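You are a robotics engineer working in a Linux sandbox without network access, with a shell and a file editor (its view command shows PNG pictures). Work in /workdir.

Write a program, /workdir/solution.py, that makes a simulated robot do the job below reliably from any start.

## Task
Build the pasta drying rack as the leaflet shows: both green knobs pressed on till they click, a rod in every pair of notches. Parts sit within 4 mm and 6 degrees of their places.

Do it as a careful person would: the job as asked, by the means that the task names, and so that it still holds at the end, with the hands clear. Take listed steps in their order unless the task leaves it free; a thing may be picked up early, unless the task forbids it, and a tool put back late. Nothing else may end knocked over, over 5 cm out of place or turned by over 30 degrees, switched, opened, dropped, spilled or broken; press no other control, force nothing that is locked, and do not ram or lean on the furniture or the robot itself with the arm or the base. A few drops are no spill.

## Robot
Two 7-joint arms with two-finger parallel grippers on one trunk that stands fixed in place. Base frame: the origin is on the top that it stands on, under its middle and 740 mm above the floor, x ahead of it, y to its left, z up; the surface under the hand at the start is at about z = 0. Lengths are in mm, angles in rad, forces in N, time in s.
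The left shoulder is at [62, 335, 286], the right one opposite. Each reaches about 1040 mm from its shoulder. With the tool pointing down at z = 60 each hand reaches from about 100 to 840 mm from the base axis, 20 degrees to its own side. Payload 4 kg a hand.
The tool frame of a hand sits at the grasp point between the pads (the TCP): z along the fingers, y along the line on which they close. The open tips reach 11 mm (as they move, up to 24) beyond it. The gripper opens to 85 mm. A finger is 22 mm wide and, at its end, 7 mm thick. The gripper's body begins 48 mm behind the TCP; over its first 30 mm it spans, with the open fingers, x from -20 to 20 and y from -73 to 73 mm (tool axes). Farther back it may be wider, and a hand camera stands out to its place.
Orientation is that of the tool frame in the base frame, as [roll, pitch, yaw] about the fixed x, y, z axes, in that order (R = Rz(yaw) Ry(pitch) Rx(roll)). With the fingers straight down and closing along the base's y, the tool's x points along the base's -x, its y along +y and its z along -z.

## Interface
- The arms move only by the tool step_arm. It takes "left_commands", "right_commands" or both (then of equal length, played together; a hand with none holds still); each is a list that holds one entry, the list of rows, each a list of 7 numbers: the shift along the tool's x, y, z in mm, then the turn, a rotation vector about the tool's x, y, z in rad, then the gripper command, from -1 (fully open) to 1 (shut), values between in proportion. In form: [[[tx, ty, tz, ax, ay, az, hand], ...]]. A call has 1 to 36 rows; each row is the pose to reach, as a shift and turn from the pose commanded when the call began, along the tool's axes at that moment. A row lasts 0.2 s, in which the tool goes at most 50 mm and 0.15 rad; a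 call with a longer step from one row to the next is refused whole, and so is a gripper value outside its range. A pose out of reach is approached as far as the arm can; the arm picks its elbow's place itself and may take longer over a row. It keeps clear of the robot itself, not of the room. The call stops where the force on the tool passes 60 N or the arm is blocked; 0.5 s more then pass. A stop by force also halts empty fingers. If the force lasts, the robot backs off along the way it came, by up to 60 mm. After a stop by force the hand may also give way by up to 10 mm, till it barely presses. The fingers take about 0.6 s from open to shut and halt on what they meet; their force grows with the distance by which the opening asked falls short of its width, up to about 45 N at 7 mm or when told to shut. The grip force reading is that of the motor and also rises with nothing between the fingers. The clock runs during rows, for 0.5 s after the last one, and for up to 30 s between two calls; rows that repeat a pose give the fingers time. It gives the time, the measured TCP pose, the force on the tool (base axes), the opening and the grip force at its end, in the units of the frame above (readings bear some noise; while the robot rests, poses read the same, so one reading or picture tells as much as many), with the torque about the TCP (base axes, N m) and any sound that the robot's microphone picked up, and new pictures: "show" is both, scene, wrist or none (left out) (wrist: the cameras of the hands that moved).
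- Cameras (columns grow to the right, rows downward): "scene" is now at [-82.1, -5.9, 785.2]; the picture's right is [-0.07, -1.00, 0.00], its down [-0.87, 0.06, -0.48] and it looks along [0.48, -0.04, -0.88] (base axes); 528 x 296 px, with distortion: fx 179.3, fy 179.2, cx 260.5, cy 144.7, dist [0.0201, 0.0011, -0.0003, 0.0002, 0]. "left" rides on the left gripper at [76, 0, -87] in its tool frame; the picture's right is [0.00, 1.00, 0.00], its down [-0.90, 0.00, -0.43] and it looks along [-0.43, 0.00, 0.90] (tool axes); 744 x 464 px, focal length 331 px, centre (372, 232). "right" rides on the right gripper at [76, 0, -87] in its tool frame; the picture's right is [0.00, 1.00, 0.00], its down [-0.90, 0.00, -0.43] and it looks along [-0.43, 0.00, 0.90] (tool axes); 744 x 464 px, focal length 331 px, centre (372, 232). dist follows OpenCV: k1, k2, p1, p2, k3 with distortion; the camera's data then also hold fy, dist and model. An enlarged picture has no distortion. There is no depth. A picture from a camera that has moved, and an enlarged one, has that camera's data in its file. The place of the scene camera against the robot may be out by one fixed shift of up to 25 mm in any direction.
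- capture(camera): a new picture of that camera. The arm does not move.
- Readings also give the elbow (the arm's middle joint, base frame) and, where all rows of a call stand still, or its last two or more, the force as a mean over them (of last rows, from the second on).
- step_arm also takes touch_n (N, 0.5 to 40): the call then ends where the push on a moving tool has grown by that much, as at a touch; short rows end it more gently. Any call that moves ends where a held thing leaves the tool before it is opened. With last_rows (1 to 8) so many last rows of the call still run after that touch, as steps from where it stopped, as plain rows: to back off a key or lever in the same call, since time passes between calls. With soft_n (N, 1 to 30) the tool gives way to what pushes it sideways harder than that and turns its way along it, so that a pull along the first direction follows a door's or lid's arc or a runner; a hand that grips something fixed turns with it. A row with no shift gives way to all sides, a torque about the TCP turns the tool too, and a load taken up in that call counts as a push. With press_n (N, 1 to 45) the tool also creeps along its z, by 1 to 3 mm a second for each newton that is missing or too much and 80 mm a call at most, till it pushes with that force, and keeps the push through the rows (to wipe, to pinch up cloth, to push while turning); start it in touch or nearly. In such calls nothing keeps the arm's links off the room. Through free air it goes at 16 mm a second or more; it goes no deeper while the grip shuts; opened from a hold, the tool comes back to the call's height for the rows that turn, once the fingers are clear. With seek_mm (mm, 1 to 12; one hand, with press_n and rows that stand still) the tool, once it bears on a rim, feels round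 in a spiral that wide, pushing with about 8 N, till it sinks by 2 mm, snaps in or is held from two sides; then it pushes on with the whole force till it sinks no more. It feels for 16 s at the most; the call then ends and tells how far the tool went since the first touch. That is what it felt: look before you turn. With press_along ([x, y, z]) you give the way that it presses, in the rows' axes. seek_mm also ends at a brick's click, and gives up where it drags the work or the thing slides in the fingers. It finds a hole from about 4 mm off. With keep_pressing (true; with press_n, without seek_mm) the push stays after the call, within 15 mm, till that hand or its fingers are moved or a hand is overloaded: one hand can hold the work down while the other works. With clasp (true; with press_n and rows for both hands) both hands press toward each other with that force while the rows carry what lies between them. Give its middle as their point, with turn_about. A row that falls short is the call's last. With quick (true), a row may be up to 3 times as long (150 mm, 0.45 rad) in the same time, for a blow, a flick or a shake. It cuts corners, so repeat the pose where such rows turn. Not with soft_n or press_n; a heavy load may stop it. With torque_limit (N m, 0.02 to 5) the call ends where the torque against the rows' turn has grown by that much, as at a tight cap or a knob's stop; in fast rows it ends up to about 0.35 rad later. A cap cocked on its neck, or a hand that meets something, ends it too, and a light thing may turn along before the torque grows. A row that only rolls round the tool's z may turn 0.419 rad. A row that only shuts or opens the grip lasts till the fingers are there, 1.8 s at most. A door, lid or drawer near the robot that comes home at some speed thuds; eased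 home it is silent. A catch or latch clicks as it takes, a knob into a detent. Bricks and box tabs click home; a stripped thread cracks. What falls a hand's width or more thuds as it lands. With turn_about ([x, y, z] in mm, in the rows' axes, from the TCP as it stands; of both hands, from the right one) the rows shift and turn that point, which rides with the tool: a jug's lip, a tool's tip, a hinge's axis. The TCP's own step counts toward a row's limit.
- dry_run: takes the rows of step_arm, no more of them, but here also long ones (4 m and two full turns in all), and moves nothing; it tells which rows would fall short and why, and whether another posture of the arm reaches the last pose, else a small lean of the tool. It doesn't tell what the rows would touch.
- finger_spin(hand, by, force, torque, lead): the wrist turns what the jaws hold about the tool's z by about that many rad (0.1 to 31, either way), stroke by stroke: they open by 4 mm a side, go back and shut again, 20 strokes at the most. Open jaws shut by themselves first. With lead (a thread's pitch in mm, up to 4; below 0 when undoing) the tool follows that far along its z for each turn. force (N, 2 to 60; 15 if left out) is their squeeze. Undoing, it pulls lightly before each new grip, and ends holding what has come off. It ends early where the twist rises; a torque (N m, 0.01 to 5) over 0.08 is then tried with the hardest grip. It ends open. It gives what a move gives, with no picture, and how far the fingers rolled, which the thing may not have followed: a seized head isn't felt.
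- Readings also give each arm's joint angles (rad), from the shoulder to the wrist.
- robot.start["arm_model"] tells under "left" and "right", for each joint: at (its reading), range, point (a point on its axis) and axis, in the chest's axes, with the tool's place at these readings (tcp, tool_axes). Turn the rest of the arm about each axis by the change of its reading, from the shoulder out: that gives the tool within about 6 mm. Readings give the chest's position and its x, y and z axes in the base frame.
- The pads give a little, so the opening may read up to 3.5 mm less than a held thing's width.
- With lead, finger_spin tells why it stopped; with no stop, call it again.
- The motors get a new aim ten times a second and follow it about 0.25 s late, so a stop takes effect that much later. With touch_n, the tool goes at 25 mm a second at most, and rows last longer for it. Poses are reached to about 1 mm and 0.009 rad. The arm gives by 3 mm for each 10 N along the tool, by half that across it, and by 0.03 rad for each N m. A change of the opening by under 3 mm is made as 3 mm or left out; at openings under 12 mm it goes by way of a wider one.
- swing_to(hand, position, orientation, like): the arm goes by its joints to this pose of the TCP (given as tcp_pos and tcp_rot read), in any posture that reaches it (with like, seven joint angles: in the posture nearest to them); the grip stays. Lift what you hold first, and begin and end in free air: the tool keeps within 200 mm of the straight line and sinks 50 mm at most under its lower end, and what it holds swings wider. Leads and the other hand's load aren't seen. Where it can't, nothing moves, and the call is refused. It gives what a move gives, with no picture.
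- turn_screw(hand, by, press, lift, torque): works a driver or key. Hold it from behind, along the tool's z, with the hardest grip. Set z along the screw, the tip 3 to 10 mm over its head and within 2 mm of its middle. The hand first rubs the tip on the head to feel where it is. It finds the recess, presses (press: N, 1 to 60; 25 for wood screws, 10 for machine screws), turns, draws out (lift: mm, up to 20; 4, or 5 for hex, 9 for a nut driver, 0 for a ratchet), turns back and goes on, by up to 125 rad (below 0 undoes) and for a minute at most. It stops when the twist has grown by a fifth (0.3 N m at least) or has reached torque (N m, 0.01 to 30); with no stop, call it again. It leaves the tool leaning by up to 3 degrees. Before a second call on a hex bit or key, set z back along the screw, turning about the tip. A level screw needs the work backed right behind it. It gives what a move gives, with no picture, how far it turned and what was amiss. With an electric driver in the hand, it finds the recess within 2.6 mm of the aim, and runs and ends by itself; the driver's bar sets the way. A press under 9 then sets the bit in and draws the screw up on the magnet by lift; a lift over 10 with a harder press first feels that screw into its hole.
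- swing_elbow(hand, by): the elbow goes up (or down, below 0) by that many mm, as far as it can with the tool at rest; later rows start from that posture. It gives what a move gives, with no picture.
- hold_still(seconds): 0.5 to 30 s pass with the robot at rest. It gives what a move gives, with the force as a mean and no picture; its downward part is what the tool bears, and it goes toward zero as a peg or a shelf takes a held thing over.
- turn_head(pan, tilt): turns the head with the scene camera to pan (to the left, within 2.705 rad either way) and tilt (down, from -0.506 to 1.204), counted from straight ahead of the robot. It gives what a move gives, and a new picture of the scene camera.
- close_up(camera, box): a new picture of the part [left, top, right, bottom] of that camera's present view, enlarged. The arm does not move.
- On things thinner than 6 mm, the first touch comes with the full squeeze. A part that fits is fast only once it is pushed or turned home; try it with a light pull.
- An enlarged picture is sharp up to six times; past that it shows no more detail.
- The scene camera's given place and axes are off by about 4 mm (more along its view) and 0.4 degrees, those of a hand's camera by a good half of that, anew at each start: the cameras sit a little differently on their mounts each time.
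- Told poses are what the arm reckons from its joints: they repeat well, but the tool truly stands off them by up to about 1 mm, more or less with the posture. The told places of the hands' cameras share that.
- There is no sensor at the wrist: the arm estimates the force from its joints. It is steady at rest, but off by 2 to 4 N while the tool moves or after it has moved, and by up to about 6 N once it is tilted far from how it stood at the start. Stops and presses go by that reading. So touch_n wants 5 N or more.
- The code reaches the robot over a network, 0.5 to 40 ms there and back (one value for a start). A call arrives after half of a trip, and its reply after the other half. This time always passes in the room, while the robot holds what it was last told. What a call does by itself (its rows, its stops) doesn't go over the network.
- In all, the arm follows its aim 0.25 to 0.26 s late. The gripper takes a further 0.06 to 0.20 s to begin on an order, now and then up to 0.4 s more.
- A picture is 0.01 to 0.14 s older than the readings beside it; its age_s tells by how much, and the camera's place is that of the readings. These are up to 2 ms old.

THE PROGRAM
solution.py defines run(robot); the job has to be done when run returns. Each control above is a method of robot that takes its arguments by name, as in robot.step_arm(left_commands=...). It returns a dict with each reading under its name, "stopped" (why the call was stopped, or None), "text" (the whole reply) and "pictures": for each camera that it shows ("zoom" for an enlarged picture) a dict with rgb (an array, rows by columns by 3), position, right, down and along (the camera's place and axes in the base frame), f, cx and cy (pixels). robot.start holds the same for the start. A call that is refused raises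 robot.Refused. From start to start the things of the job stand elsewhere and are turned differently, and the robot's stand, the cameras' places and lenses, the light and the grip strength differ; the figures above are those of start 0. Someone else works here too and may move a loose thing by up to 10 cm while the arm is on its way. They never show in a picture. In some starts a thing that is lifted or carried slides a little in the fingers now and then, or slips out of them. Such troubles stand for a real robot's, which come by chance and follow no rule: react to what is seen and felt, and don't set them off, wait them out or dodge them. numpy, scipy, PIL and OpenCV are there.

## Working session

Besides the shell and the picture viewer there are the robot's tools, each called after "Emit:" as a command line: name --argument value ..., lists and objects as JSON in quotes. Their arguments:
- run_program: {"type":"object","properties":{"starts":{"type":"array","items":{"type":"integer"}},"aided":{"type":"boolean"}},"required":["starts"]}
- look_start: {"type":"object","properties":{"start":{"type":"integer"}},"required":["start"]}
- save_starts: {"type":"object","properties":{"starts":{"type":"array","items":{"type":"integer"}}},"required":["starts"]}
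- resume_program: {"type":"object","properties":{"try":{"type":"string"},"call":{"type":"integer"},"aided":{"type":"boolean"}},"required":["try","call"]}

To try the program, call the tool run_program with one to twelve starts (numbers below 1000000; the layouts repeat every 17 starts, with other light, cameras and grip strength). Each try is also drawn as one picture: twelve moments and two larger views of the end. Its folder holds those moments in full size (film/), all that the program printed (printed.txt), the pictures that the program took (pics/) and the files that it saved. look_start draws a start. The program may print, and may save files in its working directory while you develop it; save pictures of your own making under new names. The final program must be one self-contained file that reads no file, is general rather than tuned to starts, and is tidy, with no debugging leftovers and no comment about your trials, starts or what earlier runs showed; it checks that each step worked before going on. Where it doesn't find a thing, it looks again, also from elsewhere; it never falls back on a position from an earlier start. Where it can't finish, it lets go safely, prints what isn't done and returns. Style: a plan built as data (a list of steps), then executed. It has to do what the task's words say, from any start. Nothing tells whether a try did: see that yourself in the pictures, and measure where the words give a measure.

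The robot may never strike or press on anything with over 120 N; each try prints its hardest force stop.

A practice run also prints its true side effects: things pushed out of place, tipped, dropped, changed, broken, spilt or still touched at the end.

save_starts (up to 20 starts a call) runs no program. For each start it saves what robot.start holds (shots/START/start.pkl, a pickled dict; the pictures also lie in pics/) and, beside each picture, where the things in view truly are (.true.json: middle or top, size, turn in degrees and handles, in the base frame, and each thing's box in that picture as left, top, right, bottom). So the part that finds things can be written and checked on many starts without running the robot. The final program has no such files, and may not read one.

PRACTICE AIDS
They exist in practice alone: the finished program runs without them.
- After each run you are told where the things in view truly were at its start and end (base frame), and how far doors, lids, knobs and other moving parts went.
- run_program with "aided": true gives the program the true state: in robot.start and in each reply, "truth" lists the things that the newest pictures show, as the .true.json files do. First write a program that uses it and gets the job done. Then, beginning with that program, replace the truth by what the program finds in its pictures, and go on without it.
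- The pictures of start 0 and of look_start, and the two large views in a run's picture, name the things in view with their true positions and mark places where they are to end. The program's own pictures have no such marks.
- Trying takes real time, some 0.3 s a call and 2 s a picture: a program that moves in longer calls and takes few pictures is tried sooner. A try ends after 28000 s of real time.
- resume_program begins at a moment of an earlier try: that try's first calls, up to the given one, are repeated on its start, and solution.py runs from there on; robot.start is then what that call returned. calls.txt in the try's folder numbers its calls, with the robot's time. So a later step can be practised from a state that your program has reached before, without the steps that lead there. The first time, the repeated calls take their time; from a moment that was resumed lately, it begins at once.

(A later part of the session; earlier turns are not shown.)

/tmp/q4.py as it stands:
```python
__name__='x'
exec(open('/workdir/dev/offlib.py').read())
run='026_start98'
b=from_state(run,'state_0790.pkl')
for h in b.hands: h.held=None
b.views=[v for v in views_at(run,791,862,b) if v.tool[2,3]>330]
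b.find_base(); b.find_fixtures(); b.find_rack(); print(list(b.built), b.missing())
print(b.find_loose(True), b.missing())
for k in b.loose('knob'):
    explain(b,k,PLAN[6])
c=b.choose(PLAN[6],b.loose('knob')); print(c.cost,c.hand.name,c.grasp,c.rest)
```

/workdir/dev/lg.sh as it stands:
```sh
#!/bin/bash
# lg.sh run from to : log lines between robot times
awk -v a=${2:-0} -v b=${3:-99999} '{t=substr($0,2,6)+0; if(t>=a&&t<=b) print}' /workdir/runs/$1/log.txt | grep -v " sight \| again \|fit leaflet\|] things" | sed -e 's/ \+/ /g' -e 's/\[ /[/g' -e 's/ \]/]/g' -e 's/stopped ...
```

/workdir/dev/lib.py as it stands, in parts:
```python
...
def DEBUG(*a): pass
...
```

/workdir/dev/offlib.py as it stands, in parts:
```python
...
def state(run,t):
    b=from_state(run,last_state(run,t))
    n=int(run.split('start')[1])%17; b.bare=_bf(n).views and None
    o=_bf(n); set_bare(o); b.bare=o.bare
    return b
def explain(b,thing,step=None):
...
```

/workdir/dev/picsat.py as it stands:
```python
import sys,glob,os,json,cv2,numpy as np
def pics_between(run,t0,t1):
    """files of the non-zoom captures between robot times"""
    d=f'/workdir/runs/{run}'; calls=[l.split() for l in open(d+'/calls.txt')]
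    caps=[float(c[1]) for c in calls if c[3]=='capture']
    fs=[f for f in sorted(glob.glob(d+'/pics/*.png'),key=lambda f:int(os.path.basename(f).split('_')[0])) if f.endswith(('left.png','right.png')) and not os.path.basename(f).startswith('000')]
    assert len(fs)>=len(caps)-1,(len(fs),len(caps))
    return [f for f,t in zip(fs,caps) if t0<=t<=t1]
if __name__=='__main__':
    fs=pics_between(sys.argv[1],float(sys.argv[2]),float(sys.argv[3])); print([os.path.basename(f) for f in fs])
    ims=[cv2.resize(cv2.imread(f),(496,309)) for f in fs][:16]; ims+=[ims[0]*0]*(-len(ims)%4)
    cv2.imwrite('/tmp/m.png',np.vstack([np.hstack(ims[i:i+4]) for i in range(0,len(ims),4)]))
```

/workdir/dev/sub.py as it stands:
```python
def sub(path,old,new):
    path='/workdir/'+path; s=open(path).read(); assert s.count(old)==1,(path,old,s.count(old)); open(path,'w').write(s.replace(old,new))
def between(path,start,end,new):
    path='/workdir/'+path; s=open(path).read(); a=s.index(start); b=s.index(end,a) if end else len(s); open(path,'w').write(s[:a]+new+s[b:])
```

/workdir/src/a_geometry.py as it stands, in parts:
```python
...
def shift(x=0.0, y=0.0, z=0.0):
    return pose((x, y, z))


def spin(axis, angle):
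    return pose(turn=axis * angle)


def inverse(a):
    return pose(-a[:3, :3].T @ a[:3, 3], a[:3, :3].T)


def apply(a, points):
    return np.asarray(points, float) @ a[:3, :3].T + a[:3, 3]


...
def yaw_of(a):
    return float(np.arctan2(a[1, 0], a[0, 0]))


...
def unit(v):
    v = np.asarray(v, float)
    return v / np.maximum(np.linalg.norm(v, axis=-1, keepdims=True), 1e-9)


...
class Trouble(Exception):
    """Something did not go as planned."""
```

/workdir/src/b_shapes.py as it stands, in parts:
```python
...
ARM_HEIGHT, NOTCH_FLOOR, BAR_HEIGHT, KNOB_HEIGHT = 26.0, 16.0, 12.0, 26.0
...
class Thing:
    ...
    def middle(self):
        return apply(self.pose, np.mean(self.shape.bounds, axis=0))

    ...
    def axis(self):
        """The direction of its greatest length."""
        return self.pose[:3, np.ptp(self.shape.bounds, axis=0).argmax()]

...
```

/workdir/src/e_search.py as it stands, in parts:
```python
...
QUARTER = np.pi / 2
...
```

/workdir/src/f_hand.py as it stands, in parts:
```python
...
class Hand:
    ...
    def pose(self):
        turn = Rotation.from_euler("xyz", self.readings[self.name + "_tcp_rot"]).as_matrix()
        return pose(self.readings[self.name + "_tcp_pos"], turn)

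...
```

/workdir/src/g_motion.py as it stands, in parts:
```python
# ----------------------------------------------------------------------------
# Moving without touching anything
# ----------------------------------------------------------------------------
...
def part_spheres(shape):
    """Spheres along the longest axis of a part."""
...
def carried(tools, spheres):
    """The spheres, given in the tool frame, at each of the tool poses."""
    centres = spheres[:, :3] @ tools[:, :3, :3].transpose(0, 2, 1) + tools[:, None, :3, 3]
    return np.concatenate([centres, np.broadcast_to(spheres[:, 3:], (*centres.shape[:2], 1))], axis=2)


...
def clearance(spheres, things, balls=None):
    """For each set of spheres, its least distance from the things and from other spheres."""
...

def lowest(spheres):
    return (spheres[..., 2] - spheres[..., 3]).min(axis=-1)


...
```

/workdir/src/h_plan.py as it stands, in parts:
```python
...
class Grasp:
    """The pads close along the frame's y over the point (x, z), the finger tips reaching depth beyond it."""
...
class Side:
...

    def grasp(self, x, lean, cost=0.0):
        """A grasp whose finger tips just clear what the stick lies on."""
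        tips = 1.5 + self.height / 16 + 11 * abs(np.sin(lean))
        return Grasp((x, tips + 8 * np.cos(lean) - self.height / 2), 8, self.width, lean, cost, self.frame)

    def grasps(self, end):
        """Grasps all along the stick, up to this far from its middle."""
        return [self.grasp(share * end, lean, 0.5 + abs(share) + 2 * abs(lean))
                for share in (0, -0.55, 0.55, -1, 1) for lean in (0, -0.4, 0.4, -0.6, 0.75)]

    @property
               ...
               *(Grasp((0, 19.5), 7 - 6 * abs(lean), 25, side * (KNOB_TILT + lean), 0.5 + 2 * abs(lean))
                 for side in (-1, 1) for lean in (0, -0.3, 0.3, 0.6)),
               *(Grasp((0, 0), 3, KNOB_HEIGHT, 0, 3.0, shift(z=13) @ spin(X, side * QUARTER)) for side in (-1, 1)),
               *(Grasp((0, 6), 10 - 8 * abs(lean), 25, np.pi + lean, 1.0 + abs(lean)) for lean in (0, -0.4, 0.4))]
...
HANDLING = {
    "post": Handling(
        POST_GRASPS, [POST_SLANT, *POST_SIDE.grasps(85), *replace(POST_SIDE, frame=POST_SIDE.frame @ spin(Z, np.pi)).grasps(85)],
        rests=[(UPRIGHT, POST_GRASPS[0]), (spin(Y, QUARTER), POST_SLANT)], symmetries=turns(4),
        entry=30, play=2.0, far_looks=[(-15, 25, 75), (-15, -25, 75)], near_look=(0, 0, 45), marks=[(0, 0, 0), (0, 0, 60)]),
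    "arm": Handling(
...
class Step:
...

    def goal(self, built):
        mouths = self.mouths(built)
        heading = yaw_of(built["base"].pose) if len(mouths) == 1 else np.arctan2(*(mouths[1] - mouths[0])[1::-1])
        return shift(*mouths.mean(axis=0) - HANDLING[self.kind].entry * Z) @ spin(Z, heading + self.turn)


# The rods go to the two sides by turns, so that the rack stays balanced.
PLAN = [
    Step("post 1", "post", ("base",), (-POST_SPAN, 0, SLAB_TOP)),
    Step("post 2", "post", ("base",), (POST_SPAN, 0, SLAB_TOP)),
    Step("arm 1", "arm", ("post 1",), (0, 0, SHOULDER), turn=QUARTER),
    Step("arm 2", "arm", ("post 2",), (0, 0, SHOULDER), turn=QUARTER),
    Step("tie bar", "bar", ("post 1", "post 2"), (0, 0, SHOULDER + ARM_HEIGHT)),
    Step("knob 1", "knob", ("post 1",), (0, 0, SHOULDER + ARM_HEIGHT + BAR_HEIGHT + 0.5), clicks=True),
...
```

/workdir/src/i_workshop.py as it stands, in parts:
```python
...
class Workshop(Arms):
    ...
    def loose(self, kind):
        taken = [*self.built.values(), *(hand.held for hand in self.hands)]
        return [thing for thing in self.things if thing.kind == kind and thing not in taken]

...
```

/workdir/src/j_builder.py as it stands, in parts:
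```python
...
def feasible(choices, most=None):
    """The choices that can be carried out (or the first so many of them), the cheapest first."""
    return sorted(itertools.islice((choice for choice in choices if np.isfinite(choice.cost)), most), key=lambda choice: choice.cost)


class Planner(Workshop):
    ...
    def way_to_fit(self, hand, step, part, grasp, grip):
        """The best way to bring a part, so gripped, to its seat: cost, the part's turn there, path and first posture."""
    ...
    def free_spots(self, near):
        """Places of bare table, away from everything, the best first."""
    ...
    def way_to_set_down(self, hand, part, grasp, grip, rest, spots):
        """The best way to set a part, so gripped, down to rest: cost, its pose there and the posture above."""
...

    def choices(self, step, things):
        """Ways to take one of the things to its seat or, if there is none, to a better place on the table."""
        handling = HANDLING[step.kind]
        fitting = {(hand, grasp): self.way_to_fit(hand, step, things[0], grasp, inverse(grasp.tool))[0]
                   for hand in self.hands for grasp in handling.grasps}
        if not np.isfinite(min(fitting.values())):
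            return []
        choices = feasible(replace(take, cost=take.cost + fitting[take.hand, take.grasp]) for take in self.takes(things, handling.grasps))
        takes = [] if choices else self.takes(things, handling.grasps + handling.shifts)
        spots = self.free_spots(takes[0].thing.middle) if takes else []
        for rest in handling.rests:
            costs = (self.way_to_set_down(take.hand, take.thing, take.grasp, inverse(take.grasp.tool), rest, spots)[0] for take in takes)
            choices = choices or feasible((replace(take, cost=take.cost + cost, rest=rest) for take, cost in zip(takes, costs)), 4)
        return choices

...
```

```bash
cd /workdir && python3 - <<'E'
exec(open('dev/sub.py').read())
sub('src/h_plan.py','for side in (-1, 1) for lean in (0, -0.3, 0.3, 0.6)),','for side in (-1, 1) for lean in np.arange(-4, 6) * 0.15),')
sub('src/h_plan.py','''*(Grasp((0, 0), 3, KNOB_HEIGHT, 0, 3.0, shift(z=13) @ spin(X, side * QUARTER)) for side in (-1, 1)),''','''*(Grasp((0, 0), depth, KNOB_HEIGHT, 0, 4 - depth / 3, shift(z=13) @ spin(X, side * QUARTER))
                 for side in (-1, 1) for depth in (3, 0.5)),''')
E
export OMP_NUM_THREADS=1; python3 /tmp/q4.py; bash dev/lg.sh 026_start101 517 1100 250 | head -120
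```

```text
['base', 'post 1', 'post 2', 'arm 1', 'arm 2', 'tie bar', 'knob 1'] {'knob': 1, 'rod': 6}
True {}
THING knob [394.42   9.82  31.44] rpy[  0.    81.36 -63.68] middle [400.1  -1.7  33.4]
   3 [-2.6 18. ] d7.0 lean -0.61 n 10 room -19.3 arm[ 351 -145  235] at 6 reach [None, None] fit 
   4 [0 3] d4.5 lean -2.18 n 10 room -26.5 post[352  64 147] at 5 reach [None, None] fit 
   5 [ 0.  19.5] d3.4 lean -0.82 n 10 room -9.5 arm[ 351 -145  235] at 5 reach [None, None] fit 
   6 [ 0.  19.5] d4.3 lean -0.97 n 10 room 3.2 arm[353  64 236] at 6 reach [inf, 0.0] fit 
   7 [ 0.  19.5] d5.2 lean -1.12 n 10 room -7.7 arm[353  64 236] at 2 reach [None, None] fit 
   8 [ 0.  19.5] d6.1 lean -1.27 n 10 room -22.1 bar[352 -40 254] at 6 reach [None, None] fit 
   9 [ 0.  19.5] d7.0 lean -1.42 n 10 room -20.3 bar[352 -40 254] at 6 reach [None, None] fit 
  10 [ 0.  19.5] d6.1 lean -1.57 n 10 room -9.7 arm[353  64 236] at 6 reach [None, None] fit 
  11 [ 0.  19.5] d5.2 lean -1.72 n 10 room -33.2 arm[353  64 236] at 2 reach [None, None] fit 
  12 [ 0.  19.5] d4.3 lean -1.87 n 10 room -12.3 arm[353  64 236] at 6 reach [None, None] fit 
  13 [ 0.  19.5] d3.4 lean -2.02 n 10 room -7.0 post[352  64 147] at 4 reach [None, None] fit 
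  14 [ 0.  19.5] d2.5 lean -2.17 n 10 room -17.4 post[352  64 147] at 4 reach [None, None] fit 
  15 [ 0.  19.5] d3.4 lean 0.82 n 10 room -9.5 arm[ 351 -145  235] at 5 reach [None, None] fit 
  16 [ 0.  19.5] d4.3 lean 0.97 n 10 room -14.7 wall[1095    0  750] at 1 reach [None, None] fit 
  17 [ 0.  19.5] d5.2 lean 1.12 n 10 room -0.1 arm[ 351 -145  235] at 2 reach [None, None] fit 
  18 [ 0.  19.5] d6.1 lean 1.27 n 10 room 0.4 arm[ 351 -145  235] at 1 reach [None, None] fit 
  19 [ 0.  19.5] d7.0 lean 1.42 n 10 room -15.7 arm[353  64 236] at 0 reach [None, None] fit 
  20 [ 0.  19.5] d6.1 lean 1.57 n 10 room -19.6 bar[352 -40 254] at 3 reach [None, None] fit 
  21 [ 0.  19.5] d5.2 lean 1.72 n 10 room -16.4 bar[352 -40 254] at 6 reach [None, None] fit 
  22 [ 0.  19.5] d4.3 lean 1.87 n 10 room -26.2 arm[353  64 236] at 3 reach [None, None] fit 
  23 [ 0.  19.5] d3.4 lean 2.02 n 10 room -32.0 arm[353  64 236] at 6 reach [None, None] fit 
  24 [ 0.  19.5] d2.5 lean 2.17 n 10 room -17.4 post[352  64 147] at 4 reach [None, None] fit 
  25 [0 0] d3.0 lean 0.00 n 14 room -1.4 base[352 -40  26] at 5 reach [None, None] fit 
  26 [0 0] d0.5 lean 0.00 n 14 room 0.3 base[352 -40  26] at 5 reach [None, None] fit 
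  27 [0 0] d3.0 lean 0.00 n 14 room -5.5 bar[352 -40 254] at 6 reach [None, None] fit 
  28 [0 0] d0.5 lean 0.00 n 14 room -5.7 bar[352 -40 254] at 6 reach [None, None] fit 
10.467389739500247 right Grasp(point=(0, 19.5), depth=np.float64(4.300000000000001), width=25, lean=np.float64(-0.97), cost=np.float64(1.4), frame=array([[1., 0., 0., 0.],
       [0., 1., 0., 0.],
       [0., 0., 1., 0.],
       [0., 0., 0., 1.]])) (array([[1., 0., 0., 0.],
       [0., 1., 0., 0.],
       [0., 0., 1., 0.],
       [0., 0., 0., 1.]]), Grasp(point=(0, 20), depth=13.6, width=25, lean=0.0, cost=0.0, frame=array([[1., 0., 0., 0.],
       [0., 1., 0., 0.],
       [0., 0., 1., 0.],
       [0., 0., 0., 1.]])))
[517.8] reply left [303.6 449. 267.6] rpy[174.5 12. 22.6] w 30.4 F [0.1 -0.3 -1.] ['heard: thud']
[517.8] DROPPED arm 1 [303.6 449. 267.6] rpy[174.5 12. 22.6]
[519.5] TROUBLE Trouble('the part has slipped out') ['_carry_out:2308', 'carry_out:2159', '_insert2:2312', 'insert:2079', 'sight:2055', 'travel:1398']
[582.2] fit inspect post 1 [187.9 236.2 22.] rpy[0. 0.1 6.] sup 0.96 fill 0.90 found 1895 miss 369 len 1292 #34 moved [-0.4 0.1 -0.] rpy[0. 0.1 1.2]
[582.2] fit inspect post 2 [397.6 254. 21.8] rpy[0.1 -0. 3.6] sup 0.96 fill 0.90 found 2150 miss 240 len 1546 #35 moved [0.1 0.2 -0.1] rpy[0.1 -0. -1.3]
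[582.2] fit inspect arm 1 [188.8 236. 221.7] rpy[0. 0.1 94.7] sup 0.08 fill 0.04 found 373 miss 3850 len 1857 #36 moved [-0.1 -0.5 -0.3] rpy[0. 0.1 -0.2]
[582.2] fit inspect arm 2 [401.6 252.4 222.5] rpy[0.1 -0.4 95.1] sup 0.22 fill 0.12 found 932 miss 3753 len 2116 #37 moved [-1.4 -4. 0.6] rpy[0.1 -0.4 0.3]
[582.2] fit inspect tie bar [291.5 245.7 247.3] rpy[0. 0.1 5.] sup 0.21 fill 0.18 found 544 miss 1972 len 1715 #38 moved [-1.3 1. -0.6] rpy[0. 0.1 0.2]
[582.2] fit inspect knob 1 [187.1 238.5 260.1] rpy[-0. -0.1 4.8] sup 0.21 fill 0.00 found 88 miss 293 len 380 #39 moved [-0.9 2.5 -0.3] rpy[-0. -0.1 0.]
[582.2] fit inspect knob 2 [398.3 253.1 260.3] rpy[-0. 0.2 4.8] sup 0.25 fill 0.00 found 91 miss 266 len 357 #40 moved [0.8 -0.4 -0.1] rpy[-0. 0.2 -0.1]
[582.2] STEP arm 1 cpu 232
[582.2] choice left cost 4.2 thing [230. 510. 19.] grasp (0, np.float64(4.688752126622816)) lean -0.6 tool [233.6 518.3 36.6] rpy[-179.9 34.7 69.5] setdown True q [-1.12 0.68 0. 1.73 -0.06 1.33 -0.07]
[620.8] fit examine arm [243.3 504.6 19.4] rpy[90. -0.1 -110.7] sup 0.99 fill 0.90 found 1404 miss 45 len 734 #41 moved [0.4 0.5 -0.9] rpy[0. -0.2 -0.2]
[627.9] fit held arm (1) [242.5 504.4 19.7] rpy[89.9 -0.1 -110.7] sup 0.98 fill 0.98 found 296 miss 9 len 177 #42 moved [-0.1 -0.6 -0.2] rpy[0. -0.1 0.1] grip [3.1 13.2 19.] rpy[-90. -34.2 -179.9]
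[629.5] route left [[234.0, 517.0, 99.0], [455.0, 386.0, 328.0], [461.0, 125.0, 196.0]]
[637.3] fit held arm (1) [482.3 136.9 187.8] rpy[89.4 85.2 -120.5] sup 0.99 fill 0.99 found 466 miss 15 len 285 #43 moved [1. -3.6 0.] rpy[-0.1 -0. 4.7] grip [4.3 13.2 22.5] rpy[-90.2 -29.5 -179.8]
[637.3] setdown [481.3 133.5 128.] rpy[-150. 90. 0.]
[640.9] reply left [458.9 121.5 135.4] rpy[179.5 -60.4 60.4] w 26.1 F [-0.5 0.7 0.9] ["touch
[643.7] STEP arm 1 cpu 236
[643.7] choice right cost 7.1 thing [470. 140. 128.] grasp (92, np.float64(3.6912306852005656)) lean 0.87 tool [457.8 147. 232.3] rpy[180. 40.2 150.] setdown True q [1.32 0.71 0. 1.03 0.67 1.61 1.25]
[643.7] route left [[433.0, 76.0, 165.0], [318.0, 127.0, 348.0], [130.0, 670.0, 400.0]]
[664.1] fit examine arm [480.4 132.9 127.7] rpy[37. 89.8 -172.9] sup 1.00 fill 0.97 found 1774 miss 44 len 818 #44 moved [0.3 1. 0.4] rpy[-0. -0.1 0.1]
[670.9] fit held arm (1) [480.1 132.6 128.1] rpy[-23.2 -89.7 -7.] sup 0.99 fill 0.99 found 499 miss 53 len 252 #45 moved [0.3 0.6 -0.5] rpy[-0.1 -0.1 -0.3] grip [46. 0.6 97.5] rpy[-179.7 49.9 -179.5]
[672.8] route right [[457.0, 146.0, 295.0], [392.0, 31.0, 361.0], [350.0, -263.0, 88.0]]
[685.0] fit held arm (1) [259.3 -315.3 60.] rpy[0. 0. 30.3] sup 1.00 fill 0.99 found 765 miss 15 len 372 #46 moved [-0. -0.2 0.1] rpy[-0. -0. 0.1] grip [46.1 0.4 97.5] rpy[-179.9 50. -179.7]
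[685.0] setdown [260. -315. 0.] rpy[0. 0. 30.]
[688.4] reply right [349.4 -262.1 27.] rpy[179.7 -50.3 -149.8] w 22.0 F [-2.3 0.5 1.2] ["touch
[691.2] STEP arm 1 cpu 241
[691.2] choice left cost 4.4 thing [260. -315. 13.] grasp (0, 13) lean 0.0 tool [260. -315. 28.5] rpy[180. 0. 30.] setdown False q [1.29 0.9 -0. 1.01 0. 1.23 -1.81]
[691.2] route right [[390.0, -240.0, 66.0], [336.0, -374.0, 220.0], [130.0, -670.0, 400.0]]
[698.5] route left [[131.0, 670.0, 400.0], [106.0, 653.0, 400.0], [235.0, -272.0, 133.0]]
[712.8] fit examine arm [258. -315.3 0.6] rpy[0. 0.1 29.9] sup 0.99 fill 0.98 found 1576 miss 85 len 806 #47 moved [-1.9 0.8 0.6] rpy[0. 0.1 -0.1]
[720.4] fit held arm (1) [257.8 -314.4 0.8] rpy[-0. -0. -150.2] sup 1.00 fill 0.99 found 455 miss 17 len 204 #48 moved [-1. 0.3 -0.4] rpy[0.1 0.2 -0.1] grip [2.2 0.3 28.8] rpy[-179.9 -0.2 -179.9]
[727.9] fit held arm (1) [222.6 239.1 306.9] rpy[-0. 0.1 94.8] sup 0.99 fill 0.98 found 660 miss 56 len 309 #49 moved [0. -0. -0.1] rpy[-0.1 -0. 0.] grip [2.2 0.3 28.9] rpy[-180. -0.2 -179.9]
[730.3] fit held arm (1) [155.2 233.7 284.1] rpy[0. 0.1 94.8] sup 0.99 fill 0.99 found 647 miss 62 len 303 #50 moved [-0. -0. 0.] rpy[-0. 0. -0.] grip [2.2 0.2 28.9] rpy[180. -0.2 -179.9]
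[730.3] fit mate post [188.4 235.8 21.5] rpy[-0.1 -0. 5.2] sup 0.98 fill 0.89 found 1456 miss 123 len 747 #51 moved [0.4 -0.5 -0.4] rpy[-0.1 -0.1 -0.8]
[737.2] reply left [189.3 237.9 251.2] rpy[-179.9 0.2 -85.1] w 22.0 F [-1.3 -0.3 -0.3] ["touch
[737.2] insert arm 1 short 0.8 rel [-0.5 -1. 0.8] rpy[-0.1 -0. -0.] F [-1.3 -0.3 -0.3]
[741.9] fit inspect arm 1 [188.7 235.6 222.4] rpy[-0.1 -0.2 94.9] sup 1.00 fill 0.95 found 847 miss 5 len 461 #52 moved [-0.7 -0.4 0.9] rpy[-0.1 -0.2 0.]
[741.9] STEP arm 2 cpu 244
[741.9] TROUBLE Trouble('no arm is seen that can be taken to its seat') ['_carry_out:2308', 'carry_out:2150', 'approach:1980', 'choose:1924', 'choose:1925']
[809.7] fit inspect post 1 [187.9 236.1 21.9] rpy[0. 0.1 5.5] sup 0.96 fill 0.94 found 1266 miss 176 len 927 #53 moved [-0.3 0.1 0.] rpy[0. 0.1 0.7]
[809.7] fit inspect post 2 [397.4 253.7 22.] rpy[0.1 0. 3.7] sup 0.97 fill 0.90 found 2216 miss 143 len 1504 #54 moved [-0. -0. 0.2] rpy[0.1 0. -1.1]
[809.7] fit inspect arm 1 [188.7 235.5 222.8] rpy[0.5 0. 95.] sup 0.98 fill 0.96 found 4146 miss 141 len 1964 #55 moved [-0.5 -0.5 1.] rpy[0.5 0. 0.1]
[809.7] fit inspect arm 2 [401. 256.1 223.2] rpy[0.2 -0.2 94.4] sup 0.22 fill 0.12 found 932 miss 3707 len 2120 #56 moved [2.3 -3.7 1.2] rpy[0.2 -0.2 -0.5]
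[809.7] fit inspect tie bar [292.4 245.2 248.5] rpy[0. -0.7 7.3] sup 0.19 fill 0.25 found 539 miss 1919 len 1679 #57 moved [-0.4 0.5 0.6] rpy[0. -0.7 2.5]
[809.7] fit inspect knob 1 [189.1 235.7 260.4] rpy[-0. -0. 4.8] sup 0.20 fill 0.00 found 84 miss 300 len 385 #58 moved [0.9 -0.3 0.1] rpy[-0. -0. -0.]
[809.7] fit inspect knob 2 [397.4 253.4 260.1] rpy[0. 0.1 4.8] sup 0.22 fill 0.00 found 75 miss 261 len 336 #59 moved [-0.1 -0. -0.4] rpy[0. 0.1 -0.]
[809.7] STEP arm 2 cpu 293
[809.7] TROUBLE Trouble('no arm is seen that can be taken to its seat') ['_carry_out:2308', 'carry_out:2150', 'approach:1980', 'choose:1925']
[905.2] fit inspect post 1 [187.9 236.1 21.7] rpy[0. 0.1 5.5] sup 0.97 fill 0.95 found 1284 miss 139 len 910 #60 moved [-0.4 0. -0.3] rpy[0. 0.1 0.6]
[905.2] fit inspect post 2 [397.4 253.8 21.9] rpy[0.1 0. 3.6] sup 0.97 fill 0.90 found 2231 miss 185 len 1555 #61 moved [-0.1 0. 0.] rpy[0.1 0. -1.3]
[905.2] fit inspect arm 1 [188.6 235.6 222.7] rpy[0.7 0. 95.] sup 0.90 fill 0.95 found 4006 miss 305 len 1976 #62 moved [-0.5 -0.4 0.9] rpy[0.7 0. 0.1]
[905.2] fit inspect arm 2 [401.1 256.2 222.8] rpy[0.2 -0.5 94.5] sup 0.20 fill 0.12 found 933 miss 3683 len 2099 #63 moved [2.4 -3.9 0.8] rpy[0.2 -0.5 -0.4]
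[905.2] fit inspect tie bar [291.9 245.2 246.9] rpy[-0. 0.5 6.8] sup 0.20 fill 0.26 found 579 miss 1882 len 1696 #64 moved [-0.9 0.6 -1.] rpy[-0. 0.5 2.1]
[905.2] fit inspect knob 1 [188.3 237.8 260.2] rpy[-0. -0.1 4.9] sup 0.22 fill 0.00 found 90 miss 289 len 379 #65 moved [0.3 1.7 -0.] rpy[-0. -0.1 0.]
[905.2] fit inspect knob 2 [397.9 253.3 260.3] rpy[0. 0.2 4.8] sup 0.29 fill 0.00 found 106 miss 248 len 354 #66 moved [0.5 -0.2 -0.1] rpy[0. 0.2 -0.]
[905.2] STEP arm 2 cpu 339
[905.2] TROUBLE Trouble('no arm is seen that can be taken to its seat') ['_carry_out:2308', 'carry_out:2150', 'approach:1980', 'choose:1925']
[1002.9] fit inspect post 1 [188.4 236.1 21.8] rpy[-0. -0. 5.1] sup 0.98 fill 0.91 found 1290 miss 151 len 934 #67 moved [0.1 0. -0.2] rpy[-0. -0. 0.2]
[1002.9] fit inspect post 2 [397.2 253.6 22.1] rpy[0. 0.1 4.2] sup 0.94 fill 0.89 found 2196 miss 219 len 1547 #68 moved [-0.3 -0.2 0.1] rpy[0. 0.1 -0.6]
[1002.9] fit inspect arm 1 [188.6 235.5 222.7] rpy[0.7 0. 95.] sup 0.91 fill 0.95 found 3960 miss 346 len 1986 #69 moved [-0.6 -0.2 0.9] rpy[0.7 0. 0.1]
[1002.9] fit inspect arm 2 [401.4 256.1 222.8] rpy[-0. 0.3 94.] sup 0.23 fill 0.12 found 994 miss 3669 len 2189 #70 moved [2.2 -3.9 0.7] rpy[-0. 0.3 -0.9]
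[1002.9] fit inspect tie bar [291.4 247.8 247.1] rpy[0. -0.6 5.4] sup 0.17 fill 0.26 found 471 miss 1963 len 1760 #71 moved [-1.4 3.1 -0.9] rpy[0. -0.6 0.6]
[1002.9] fit inspect knob 1 [189.3 235.8 259.4] rpy[-0. 0. 4.8] sup 0.23 fill 0.00 found 90 miss 295 len 385 #72 moved [1. -0.4 -0.9] rpy[-0. 0. -0.]
[1002.9] fit inspect knob 2 [398.1 253.2 260.7] rpy[-0. -0.1 4.8] sup 0.27 fill 0.00 found 94 miss 249 len 343 #73 moved [0.3 -0.4 0.1] rpy[-0. -0.1 -0.]
[1002.9] STEP arm 2 cpu 381
[1002.9] TROUBLE Trouble('no arm is seen that can be taken to its seat') ['_carry_out:2308', 'carry_out:2150', 'approach:1980', 'choose:1925']
[1100.0] fit inspect post 1 [188. 236.2 21.9] rpy[0. 0.1 5.5] sup 0.99 fill 0.93 found 1309 miss 137 len 927 #74 moved [-0.3 0.1 -0.] rpy[0. 0.1 0.6]
[1100.0] fit inspect post 2 [397.4 253.4 22.] rpy[0. 0.1 4.] sup 0.96 fill 0.89 found 2192 miss 152 len 1507 #75 moved [-0.2 -0.4 0.1] rpy[0. 0.1 -0.8]
[1100.0] fit inspect arm 1 [188.6 235.6 222.8] rpy[0.6 0. 95.] sup 0.97 fill 0.96 found 4116 miss 189 len 1984 #76 moved [-0.5 -0.1 0.9] rpy[0.6 0. 0.1]
[1100.0] fit inspect arm 2 [401.3 252.1 222.6] rpy[0.2 -0.2 94.3] sup 0.22 fill 0.13 found 896 miss 3766 len 2149 #77 moved [-1.6 -3.4 0.6] rpy[0.2 -0.2 -0.5]
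[1100.0] fit inspect tie bar [291.9 245.2 247.1] rpy[-0. 0.5 6.9] sup 0.20 fill 0.26 found 577 miss 1870 len 1662 #78 moved [-1.1 0.6 -0.9] rpy[-0. 0.5 2.2]
[1100.0] fit inspect knob 1 [189.4 236. 259.3] rpy[-0.1 -0. 4.8] sup 0.28 fill 0.00 found 114 miss 272 len 387 #79 moved [1. -0.1 -1.1] rpy[-0.1 -0. -0.]
[1100.0] fit inspect knob 2 [396.6 255.8 259.5] rpy[0. -0.3 4.8] sup 0.31 fill 0.00 found 104 miss 234 len 338 #80 moved [-1. 2.6 -1.] rpy[0. -0.3 -0.]
[1100.0] STEP arm 2 cpu 427
[1100.0] choice left cost 12.2 thing [325. 475. 21.] grasp (110, np.float64(2.9387521266228163)) lean -0.6 tool [334.7 374.3 36.8] rpy[-180. 34.2 95.3] setdown True q [-0.75 0.58 0. 1.94 -0.53 1.07 -0.54]
[1100.0] route left [[402.0, 92.0, 370.0], [436.0, 390.0, 176.0], [379.0, 438.0, 124.0]]
```

```bash
cd /workdir && cat > /tmp/q5.py <<'E'
__name__='x'
exec(open('/workdir/dev/offlib.py').read())
b=state('026_start101',905)
for t in b.things: print(t.kind,t.middle.round(),t.axis.round(2))
for k in b.loose('arm'):
    explain(b,k,PLAN[3])
E
export OMP_NUM_THREADS=1; python3 /tmp/q5.py | awk '!/room -[0-9][0-9]/' | head -90; python3 dev/picsat.py 026_start101 742 810
```

```text
wall [1095.    0.  750.] [0. 1. 0.]
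holder [453. 525.  17.] [1.   0.09 0.  ]
holder [446. 600.  17.] [ 1.    0.08 -0.  ]
leaflet [609. 220. 138.] [-0. -1.  0.]
base [293. 245.  26.] [ 1.    0.08 -0.  ]
post [188. 236. 146.] [ 0. -0.  1.]
post [397. 254. 147.] [ 0. -0.  1.]
arm [189. 236. 236.] [-0.09  1.   -0.  ]
arm [325. 475.  21.] [-0.09  1.    0.  ]
bar [358. 496.  14.] [-0.09  1.    0.  ]
knob [472. 301.  13.] [-0.  0.  1.]
knob [418. 366.  20.] [-0.  0.  1.]
rod [354. -47.  25.] [0.01 1.   0.  ]
rod [314. -48.  25.] [0.01 1.   0.  ]
rod [394. -48.  24.] [ 0.01  1.   -0.  ]
rod [273. -50.  26.] [0.01 1.   0.  ]
rod [233. -47.  25.] [ 0.01  1.   -0.  ]
rod [193. -47.  25.] [ 0.    1.   -0.01]
THING arm [325.35 474.95   8.39] rpy[ 0.03 -0.1  95.31] middle [325.4 474.9  21.4]
   0 [ 0 13] d8.6 lean 0.00 n 4 room -1.5 bar[358 496  14] at 5 reach [None, None] fit [2.3, inf]
   1 [57 13] d8.6 lean 0.00 n 4 room -1.4 bar[358 496  14] at 5 reach [None, None] fit [0.0, inf]
   2 [92 13] d8.6 lean 0.00 n 4 room -1.3 bar[358 496  14] at 5 reach [None, None] fit [0.0, 1.1]
   3 [ 0 13] d7.0 lean -0.35 n 4 room -1.5 bar[358 496  14] at 5 reach [None, None] fit [2.7, 3.5]
   4 [ 0 13] d7.0 lean 0.35 n 4 room -1.5 bar[358 496  14] at 5 reach [None, None] fit [2.7, 2.7]
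   5 [57 13] d7.0 lean -0.35 n 4 room -1.4 bar[358 496  14] at 5 reach [None, None] fit [0.1, inf]
   6 [57 13] d7.0 lean 0.35 n 4 room -1.4 bar[358 496  14] at 5 reach [None, None] fit [0.1, 0.0]
   7 [92 13] d7.0 lean -0.35 n 4 room -1.3 bar[358 496  14] at 5 reach [None, None] fit [0.1, inf]
   8 [92 13] d7.0 lean 0.35 n 4 room -1.3 bar[358 496  14] at 5 reach [None, None] fit [0.1, 0.0]
   9 [92.   3.7] d8.0 lean 0.87 n 4 room -1.3 bar[358 496  14] at 5 reach [None, None] fit 
  10 [ 0.  -1.9] d8.0 lean 0.00 n 4 room -1.9 bar[358 496  14] at 5 reach [None, None] fit 
  11 [0.  1.8] d8.0 lean -0.40 n 4 room -1.5 bar[358 496  14] at 5 reach [None, None] fit 
  12 [0.  1.8] d8.0 lean 0.40 n 4 room -1.5 bar[358 496  14] at 5 reach [None, None] fit 
  13 [0.  2.9] d8.0 lean -0.60 n 4 room -1.5 bar[358 496  14] at 5 reach [None, None] fit 
  14 [0.  3.5] d8.0 lean 0.75 n 4 room -1.5 bar[358 496  14] at 5 reach [None, None] fit 
  15 [-60.5  -1.9] d8.0 lean 0.00 n 4 room -1.9 bar[358 496  14] at 5 reach [None, None] fit 
  16 [-60.5   1.8] d8.0 lean -0.40 n 4 room -1.3 bar[358 496  14] at 5 reach [None, None] fit 
  17 [-60.5   1.8] d8.0 lean 0.40 n 4 room -1.4 bar[358 496  14] at 5 reach [None, None] fit 
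  18 [-60.5   2.9] d8.0 lean -0.60 n 4 room -1.3 bar[358 496  14] at 5 reach [None, None] fit 
  19 [-60.5   3.5] d8.0 lean 0.75 n 4 room -1.3 bar[358 496  14] at 5 reach [None, None] fit 
  20 [60.5 -1.9] d8.0 lean 0.00 n 4 room -1.9 bar[358 496  14] at 5 reach [None, None] fit 
  21 [60.5  1.8] d8.0 lean -0.40 n 4 room -1.4 bar[358 496  14] at 5 reach [None, None] fit 
  22 [60.5  1.8] d8.0 lean 0.40 n 4 room -1.3 bar[358 496  14] at 5 reach [None, None] fit 
  23 [60.5  2.9] d8.0 lean -0.60 n 4 room -1.4 bar[358 496  14] at 5 reach [None, None] fit 
  24 [60.5  3.5] d8.0 lean 0.75 n 4 room -1.3 bar[358 496  14] at 5 reach [None, None] fit 
  25 [-110.    -1.9] d8.0 lean 0.00 n 4 room -1.8 bar[358 496  14] at 5 reach [None, None] fit 
  26 [-110.     1.8] d8.0 lean -0.40 n 4 room -1.2 bar[358 496  14] at 5 reach [None, None] fit 
  27 [-110.     1.8] d8.0 lean 0.40 n 4 room -0.0 bar[358 496  14] at 5 reach [None, None] fit 
  28 [-110.     2.9] d8.0 lean -0.60 n 4 room -1.2 bar[358 496  14] at 5 reach [None, None] fit 
  29 [-110.     3.5] d8.0 lean 0.75 n 4 room -0.5 bar[358 496  14] at 5 reach [None, None] fit 
  30 [110.   -1.9] d8.0 lean 0.00 n 4 room -1.8 bar[358 496  14] at 5 reach [None, None] fit 
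  31 [110.    1.8] d8.0 lean -0.40 n 4 room -0.0 bar[358 496  14] at 5 reach [None, None] fit 
  32 [110.    1.8] d8.0 lean 0.40 n 4 room -1.2 bar[358 496  14] at 5 reach [None, None] fit 
  33 [110.    2.9] d8.0 lean -0.60 n 4 room 0.2 bar[358 496  14] at 5 reach [None, None] fit 
  34 [110.    3.5] d8.0 lean 0.75 n 4 room -1.2 bar[358 496  14] at 5 reach [None, None] fit 
['447_left.png', '453_left.png', '456_left.png', '461_right.png', '464_right.png', '467_right.png', '470_right.png', '473_right.png', '477_left.png', '480_left.png', '483_left.png', '486_left.png', '489_left.png']
```

View /tmp/m.png

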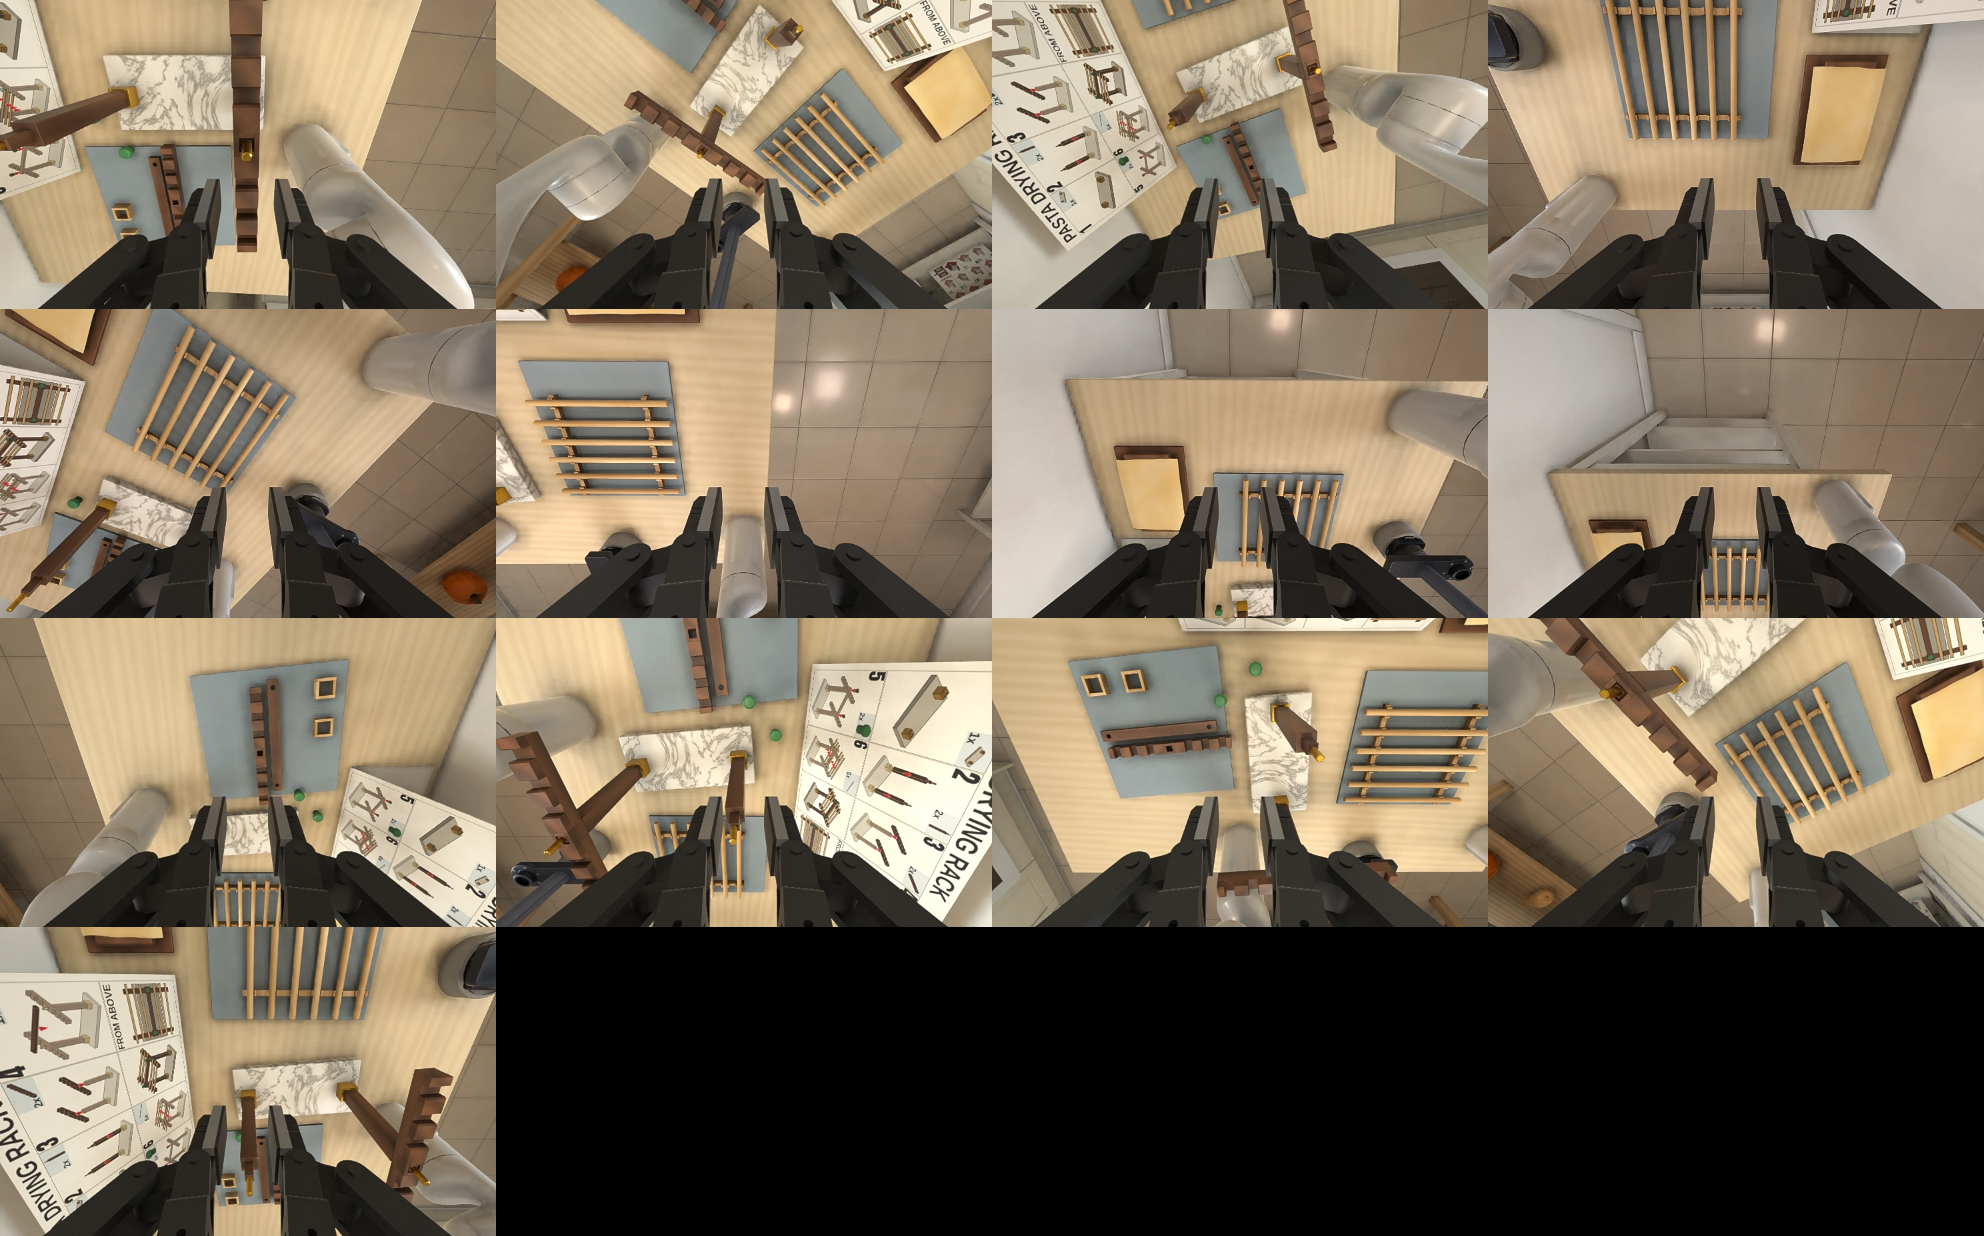

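```bash
cd /workdir && python3 - <<'E'
exec(open('dev/sub.py').read())
sub('src/h_plan.py','''    def grasp(self, x, lean, cost=0.0):
        """A grasp whose finger tips just clear what the stick lies on."""
        tips = 1.5 + self.height / 16 + 11 * abs(np.sin(lean))
''','''    def grasp(self, x, lean, cost=0.0, raised=0.0):
        """A grasp whose finger tips just clear what the stick lies on, or are raised by so much from there."""
        tips = 1.5 + self.height / 16 + 11 * abs(np.sin(lean)) + raised
''')
sub('src/h_plan.py','''        """Grasps all along the stick, up to this far from its middle."""
        return [self.grasp(share * end, lean, 0.5 + abs(share) + 2 * abs(lean))
                for share in (0, -0.55, 0.55, -1, 1) for lean in (0, -0.4, 0.4, -0.6, 0.75)]
''','''        """Grasps all along the stick, up to this far from its middle. A thick one can also be taken by its upper half."""
        deep = [self.grasp(share * end, lean, 0.5 + abs(share) + 2 * abs(lean))
                for share in (0, -0.55, 0.55, -1, 1) for lean in (0, -0.4, 0.4, -0.6, 0.75)]
        return deep + [self.grasp(share * end, 0, 3 + abs(share), 11) for share in (0, -0.55, 0.55) if self.height > 20]
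''')
between('src/h_plan.py','    def goal(self, built):','# The rods go','''    def goal(self, built):
        """The part's pose in its seat. Between two mates it keeps near the middle of their axes, though they stand askew."""
        mouths, entry = self.mouths(built), HANDLING[self.kind].entry
        axes = [apply(built[mate].pose, (self.point[2] + entry) * Z) for mate in self.mates]
        heading, middle = yaw_of(built["base"].pose), mouths.mean(axis=0)
        if len(mouths) == 2:
            along = unit(mouths[1] - mouths[0])
            heading = np.arctan2(along[1], along[0])
            middle += 0.7 * along * (along @ (np.mean(axes, axis=0) - middle))
        return shift(*middle - entry * Z) @ spin(Z, heading + self.turn)


''')
between('src/j_builder.py','    def choices(self, step, things):','# ----------------------------------------------------------------------------\n# Picking up','''    def ways_to_seat(self, step, things):
        """Ways to take one of the things to its seat; None if the seat can't be reached at all."""
        grasps = HANDLING[step.kind].grasps
        fitting = {(hand, grasp): self.way_to_fit(hand, step, things[0], grasp, inverse(grasp.tool))[0]
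                   for hand in self.hands for grasp in grasps}
        if not np.isfinite(min(fitting.values())):
            return None
        return feasible(replace(take, cost=take.cost + fitting[take.hand, take.grasp]) for take in self.takes(things, grasps))

    def ways_to_shift(self, things):
        """Ways to take one of the things, all of a kind, to a better place on the table."""
        handling = HANDLING[things[0].kind]
        takes = self.takes(things, handling.grasps + handling.shifts)
        spots, choices = self.free_spots(takes[0].thing.middle) if takes else [], []
        for rest in handling.rests:
            costs = (self.way_to_set_down(take.hand, take.thing, take.grasp, inverse(take.grasp.tool), rest, spots)[0] for take in takes)
            choices = choices or feasible((replace(take, cost=take.cost + cost, rest=rest) for take, cost in zip(takes, costs)), 4)
        return choices

    def choices(self, step, things):
        """Ways to get on with a step, the best first: to seat one of the things, to shift one, to shift a part beside one.

        Things that lie on the rack come first, as they may be in the way.
        """
        on_rack = [thing for thing in things if spacing(thing, self.built.values()) < 3]
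        for group in filter(None, (on_rack, things)):
            seatings = self.ways_to_seat(step, group)
            if seatings is not None:
                yield from seatings or self.ways_to_shift(group)
        others = [other for kind in HANDLING for other in self.loose(kind) if other not in things]
        for other in sorted(others, key=lambda other: spacing(other, things)):
            if spacing(other, things) < 25:
                yield from self.ways_to_shift([other])

    def choose(self, step, things):
        for choice in self.choices(step, things):
            DEBUG('choice', choice)
            return choice
        if self.blocked_grasps:
            self.blocked_grasps = []
            return self.choose(step, things)
        raise Trouble(f"no {step.kind} is seen that can be taken to its seat")


''')
sub('src/g_motion.py','''def lowest(spheres):''','''def spacing(part, things):
    """How far a part is from the nearest of the things."""
    return clearance(carried(part.pose[None], part_spheres(part.shape)), things)[0]


def lowest(spheres):''')
E
cat >> /tmp/q5.py <<'E'
c=b.choose(PLAN[3],b.loose('arm')); print('CHOICE',c.cost,c.hand.name,c.thing.kind,c.grasp.point,c.grasp.lean,c.rest is not None)
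E
export OMP_NUM_THREADS=1; python3 /tmp/q5.py | grep -v "room -" | tail; python3 /tmp/q4.py | tail -8 | cut -c1-150; cat dev/mc.sh; sed -n 1,80p dev/nominal.py
```

```text
rod [394. -48.  24.] [ 0.01  1.   -0.  ]
rod [273. -50.  26.] [0.01 1.   0.  ]
rod [233. -47.  25.] [ 0.01  1.   -0.  ]
rod [193. -47.  25.] [ 0.    1.   -0.01]
THING arm [325.35 474.95   8.39] rpy[ 0.03 -0.1  95.31] middle [325.4 474.9  21.4]
  33 [110.    2.9] d8.0 lean -0.60 n 4 room 0.2 bar[358 496  14] at 5 reach [None, None] fit 
  35 [0.  9.1] d8.0 lean 0.00 n 4 room 3.1 bar[358 496  14] at 5 reach [0.2, inf] fit 
  36 [-60.5   9.1] d8.0 lean 0.00 n 4 room 3.1 bar[358 496  14] at 5 reach [0.0, inf] fit 
  37 [60.5  9.1] d8.0 lean 0.00 n 4 room 3.1 bar[358 496  14] at 5 reach [0.0, inf] fit 
CHOICE 9.263314235838477 left arm (60.50000000000001, np.float64(9.125)) 0 True
       [0., 0., 1., 0.],
       [0., 0., 0., 1.]])) (array([[1., 0., 0., 0.],
       [0., 1., 0., 0.],
       [0., 0., 1., 0.],
       [0., 0., 0., 1.]]), Grasp(point=(0, 20), depth=13.6, width=25, lean=0.0, cost=0.0, frame=array([[1., 0., 0., 0.],
       [0., 1., 0., 0.],
       [0., 0., 1., 0.],
       [0., 0., 0., 1.]])))
#!/bin/bash
# mc.sh kinds from to
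export OMP_NUM_THREADS=1 OPENBLAS_NUM_THREADS=1; m=$((($2+$3)/2))
timeout 560 python3 /workdir/dev/sim.py $1 $2 $m > /tmp/s1.out 2>&1 &
timeout 560 python3 /workdir/dev/sim.py $1 $m $3 > /tmp/s2.out 2>&1; wait
cat /tmp/s1.out /tmp/s2.out | awk '{print $1,$3}' | sort | uniq -c; grep -h "FAIL\|!\|Error" /tmp/s1.out /tmp/s2.out | cut -c1-220
_a=__import__('sys').argv; __name__='x'
exec(open('/workdir/dev/sim.py').read())
ROUNDS=[]
_find=Way.find
def find(self):
    t0=time.time()
    try: return _find(self)
    finally:
        if self.share<1 or self.allowed[:,:2].min()<-3 or time.time()-t0>8: ROUNDS.append((self.arms.stepname,self.hand.name[0],self.share,self.allowed.round().tolist(),round(time.time()-t0,1)))
Way.find=find
for seed in range(int(_a[1]),int(_a[2])):
    n=seed%17; r=np.random.default_rng(seed); b=sim_for(n); b.random=r; t0=time.time(); ROUNDS.clear(); errs=[]
    if seed>=17:
        for th in [t for t in b.things if t.kind in HANDLING]: th.pose=shift(*r.normal(0,[1.5,1.5,1]))@th.pose
    for step in PLAN:
        b.stepname=step.name
        for go in range(6):
            try: b.carry_out(step)
            except Trouble as e:
                errs.append(step.name+': '+str(e)); b.setbacks+=1; b.back_off()
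                for h in b.hands:
                    with suppress(Trouble): b.park(h)
            if b.is_done(step): b.setbacks=0; break
        else: errs.append('FAIL '+step.name); break
    print(seed,'layout',n,f'{time.time()-t0:.0f}s',errs,ROUNDS,flush=True)
```

```bash
cd /workdir && python3 - <<'E'
exec(open('dev/sub.py').read())
sub('src/j_builder.py','if seatings is not None:','if seatings is not None or group is on_rack:')
E
grep -n "choices\|\.choose" dev/sim.py dev/debug.py | head; export OMP_NUM_THREADS=1; (timeout 560 python3 dev/nominal.py 0 9 > /tmp/n1.out 2>&1 &) ; timeout 560 python3 dev/nominal.py 9 17 > /tmp/n2.out 2>&1; sleep 45; cat /tmp/n1.out /tmp/n2.out | cut -c1-220
```

```text
0 layout 0 21s [] []
1 layout 1 26s [] []
2 layout 2 23s [] []
3 layout 3 30s [] []
4 layout 4 38s [] [('rod 5', 'l', 1.0, [[64.0, 35.0, 45.0], [202.0, 35.0, 150.0]], 10.0)]
5 layout 5 26s [] []
6 layout 6 47s [] []
7 layout 7 26s [] []
8 layout 8 30s [] []
9 layout 9 30s [] []
10 layout 10 31s [] [('knob 2', 'r', 1.0, [[219.0, -4.0, 35.0], [258.0, 152.0, 130.0]], 0.0)]
11 layout 11 37s [] []
12 layout 12 30s [] []
13 layout 13 22s [] []
14 layout 14 53s [] [('rod 2', 'r', 1.0, [[60.0, 48.0, 103.0], [202.0, 15.0, 106.0]], 8.1)]
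15 layout 15 41s [] []
16 layout 16 24s [] [('arm 1', 'l', 1.0, [[207.0, 28.0, 104.0], [191.0, -9.0, 92.0]], 0.0)]
```

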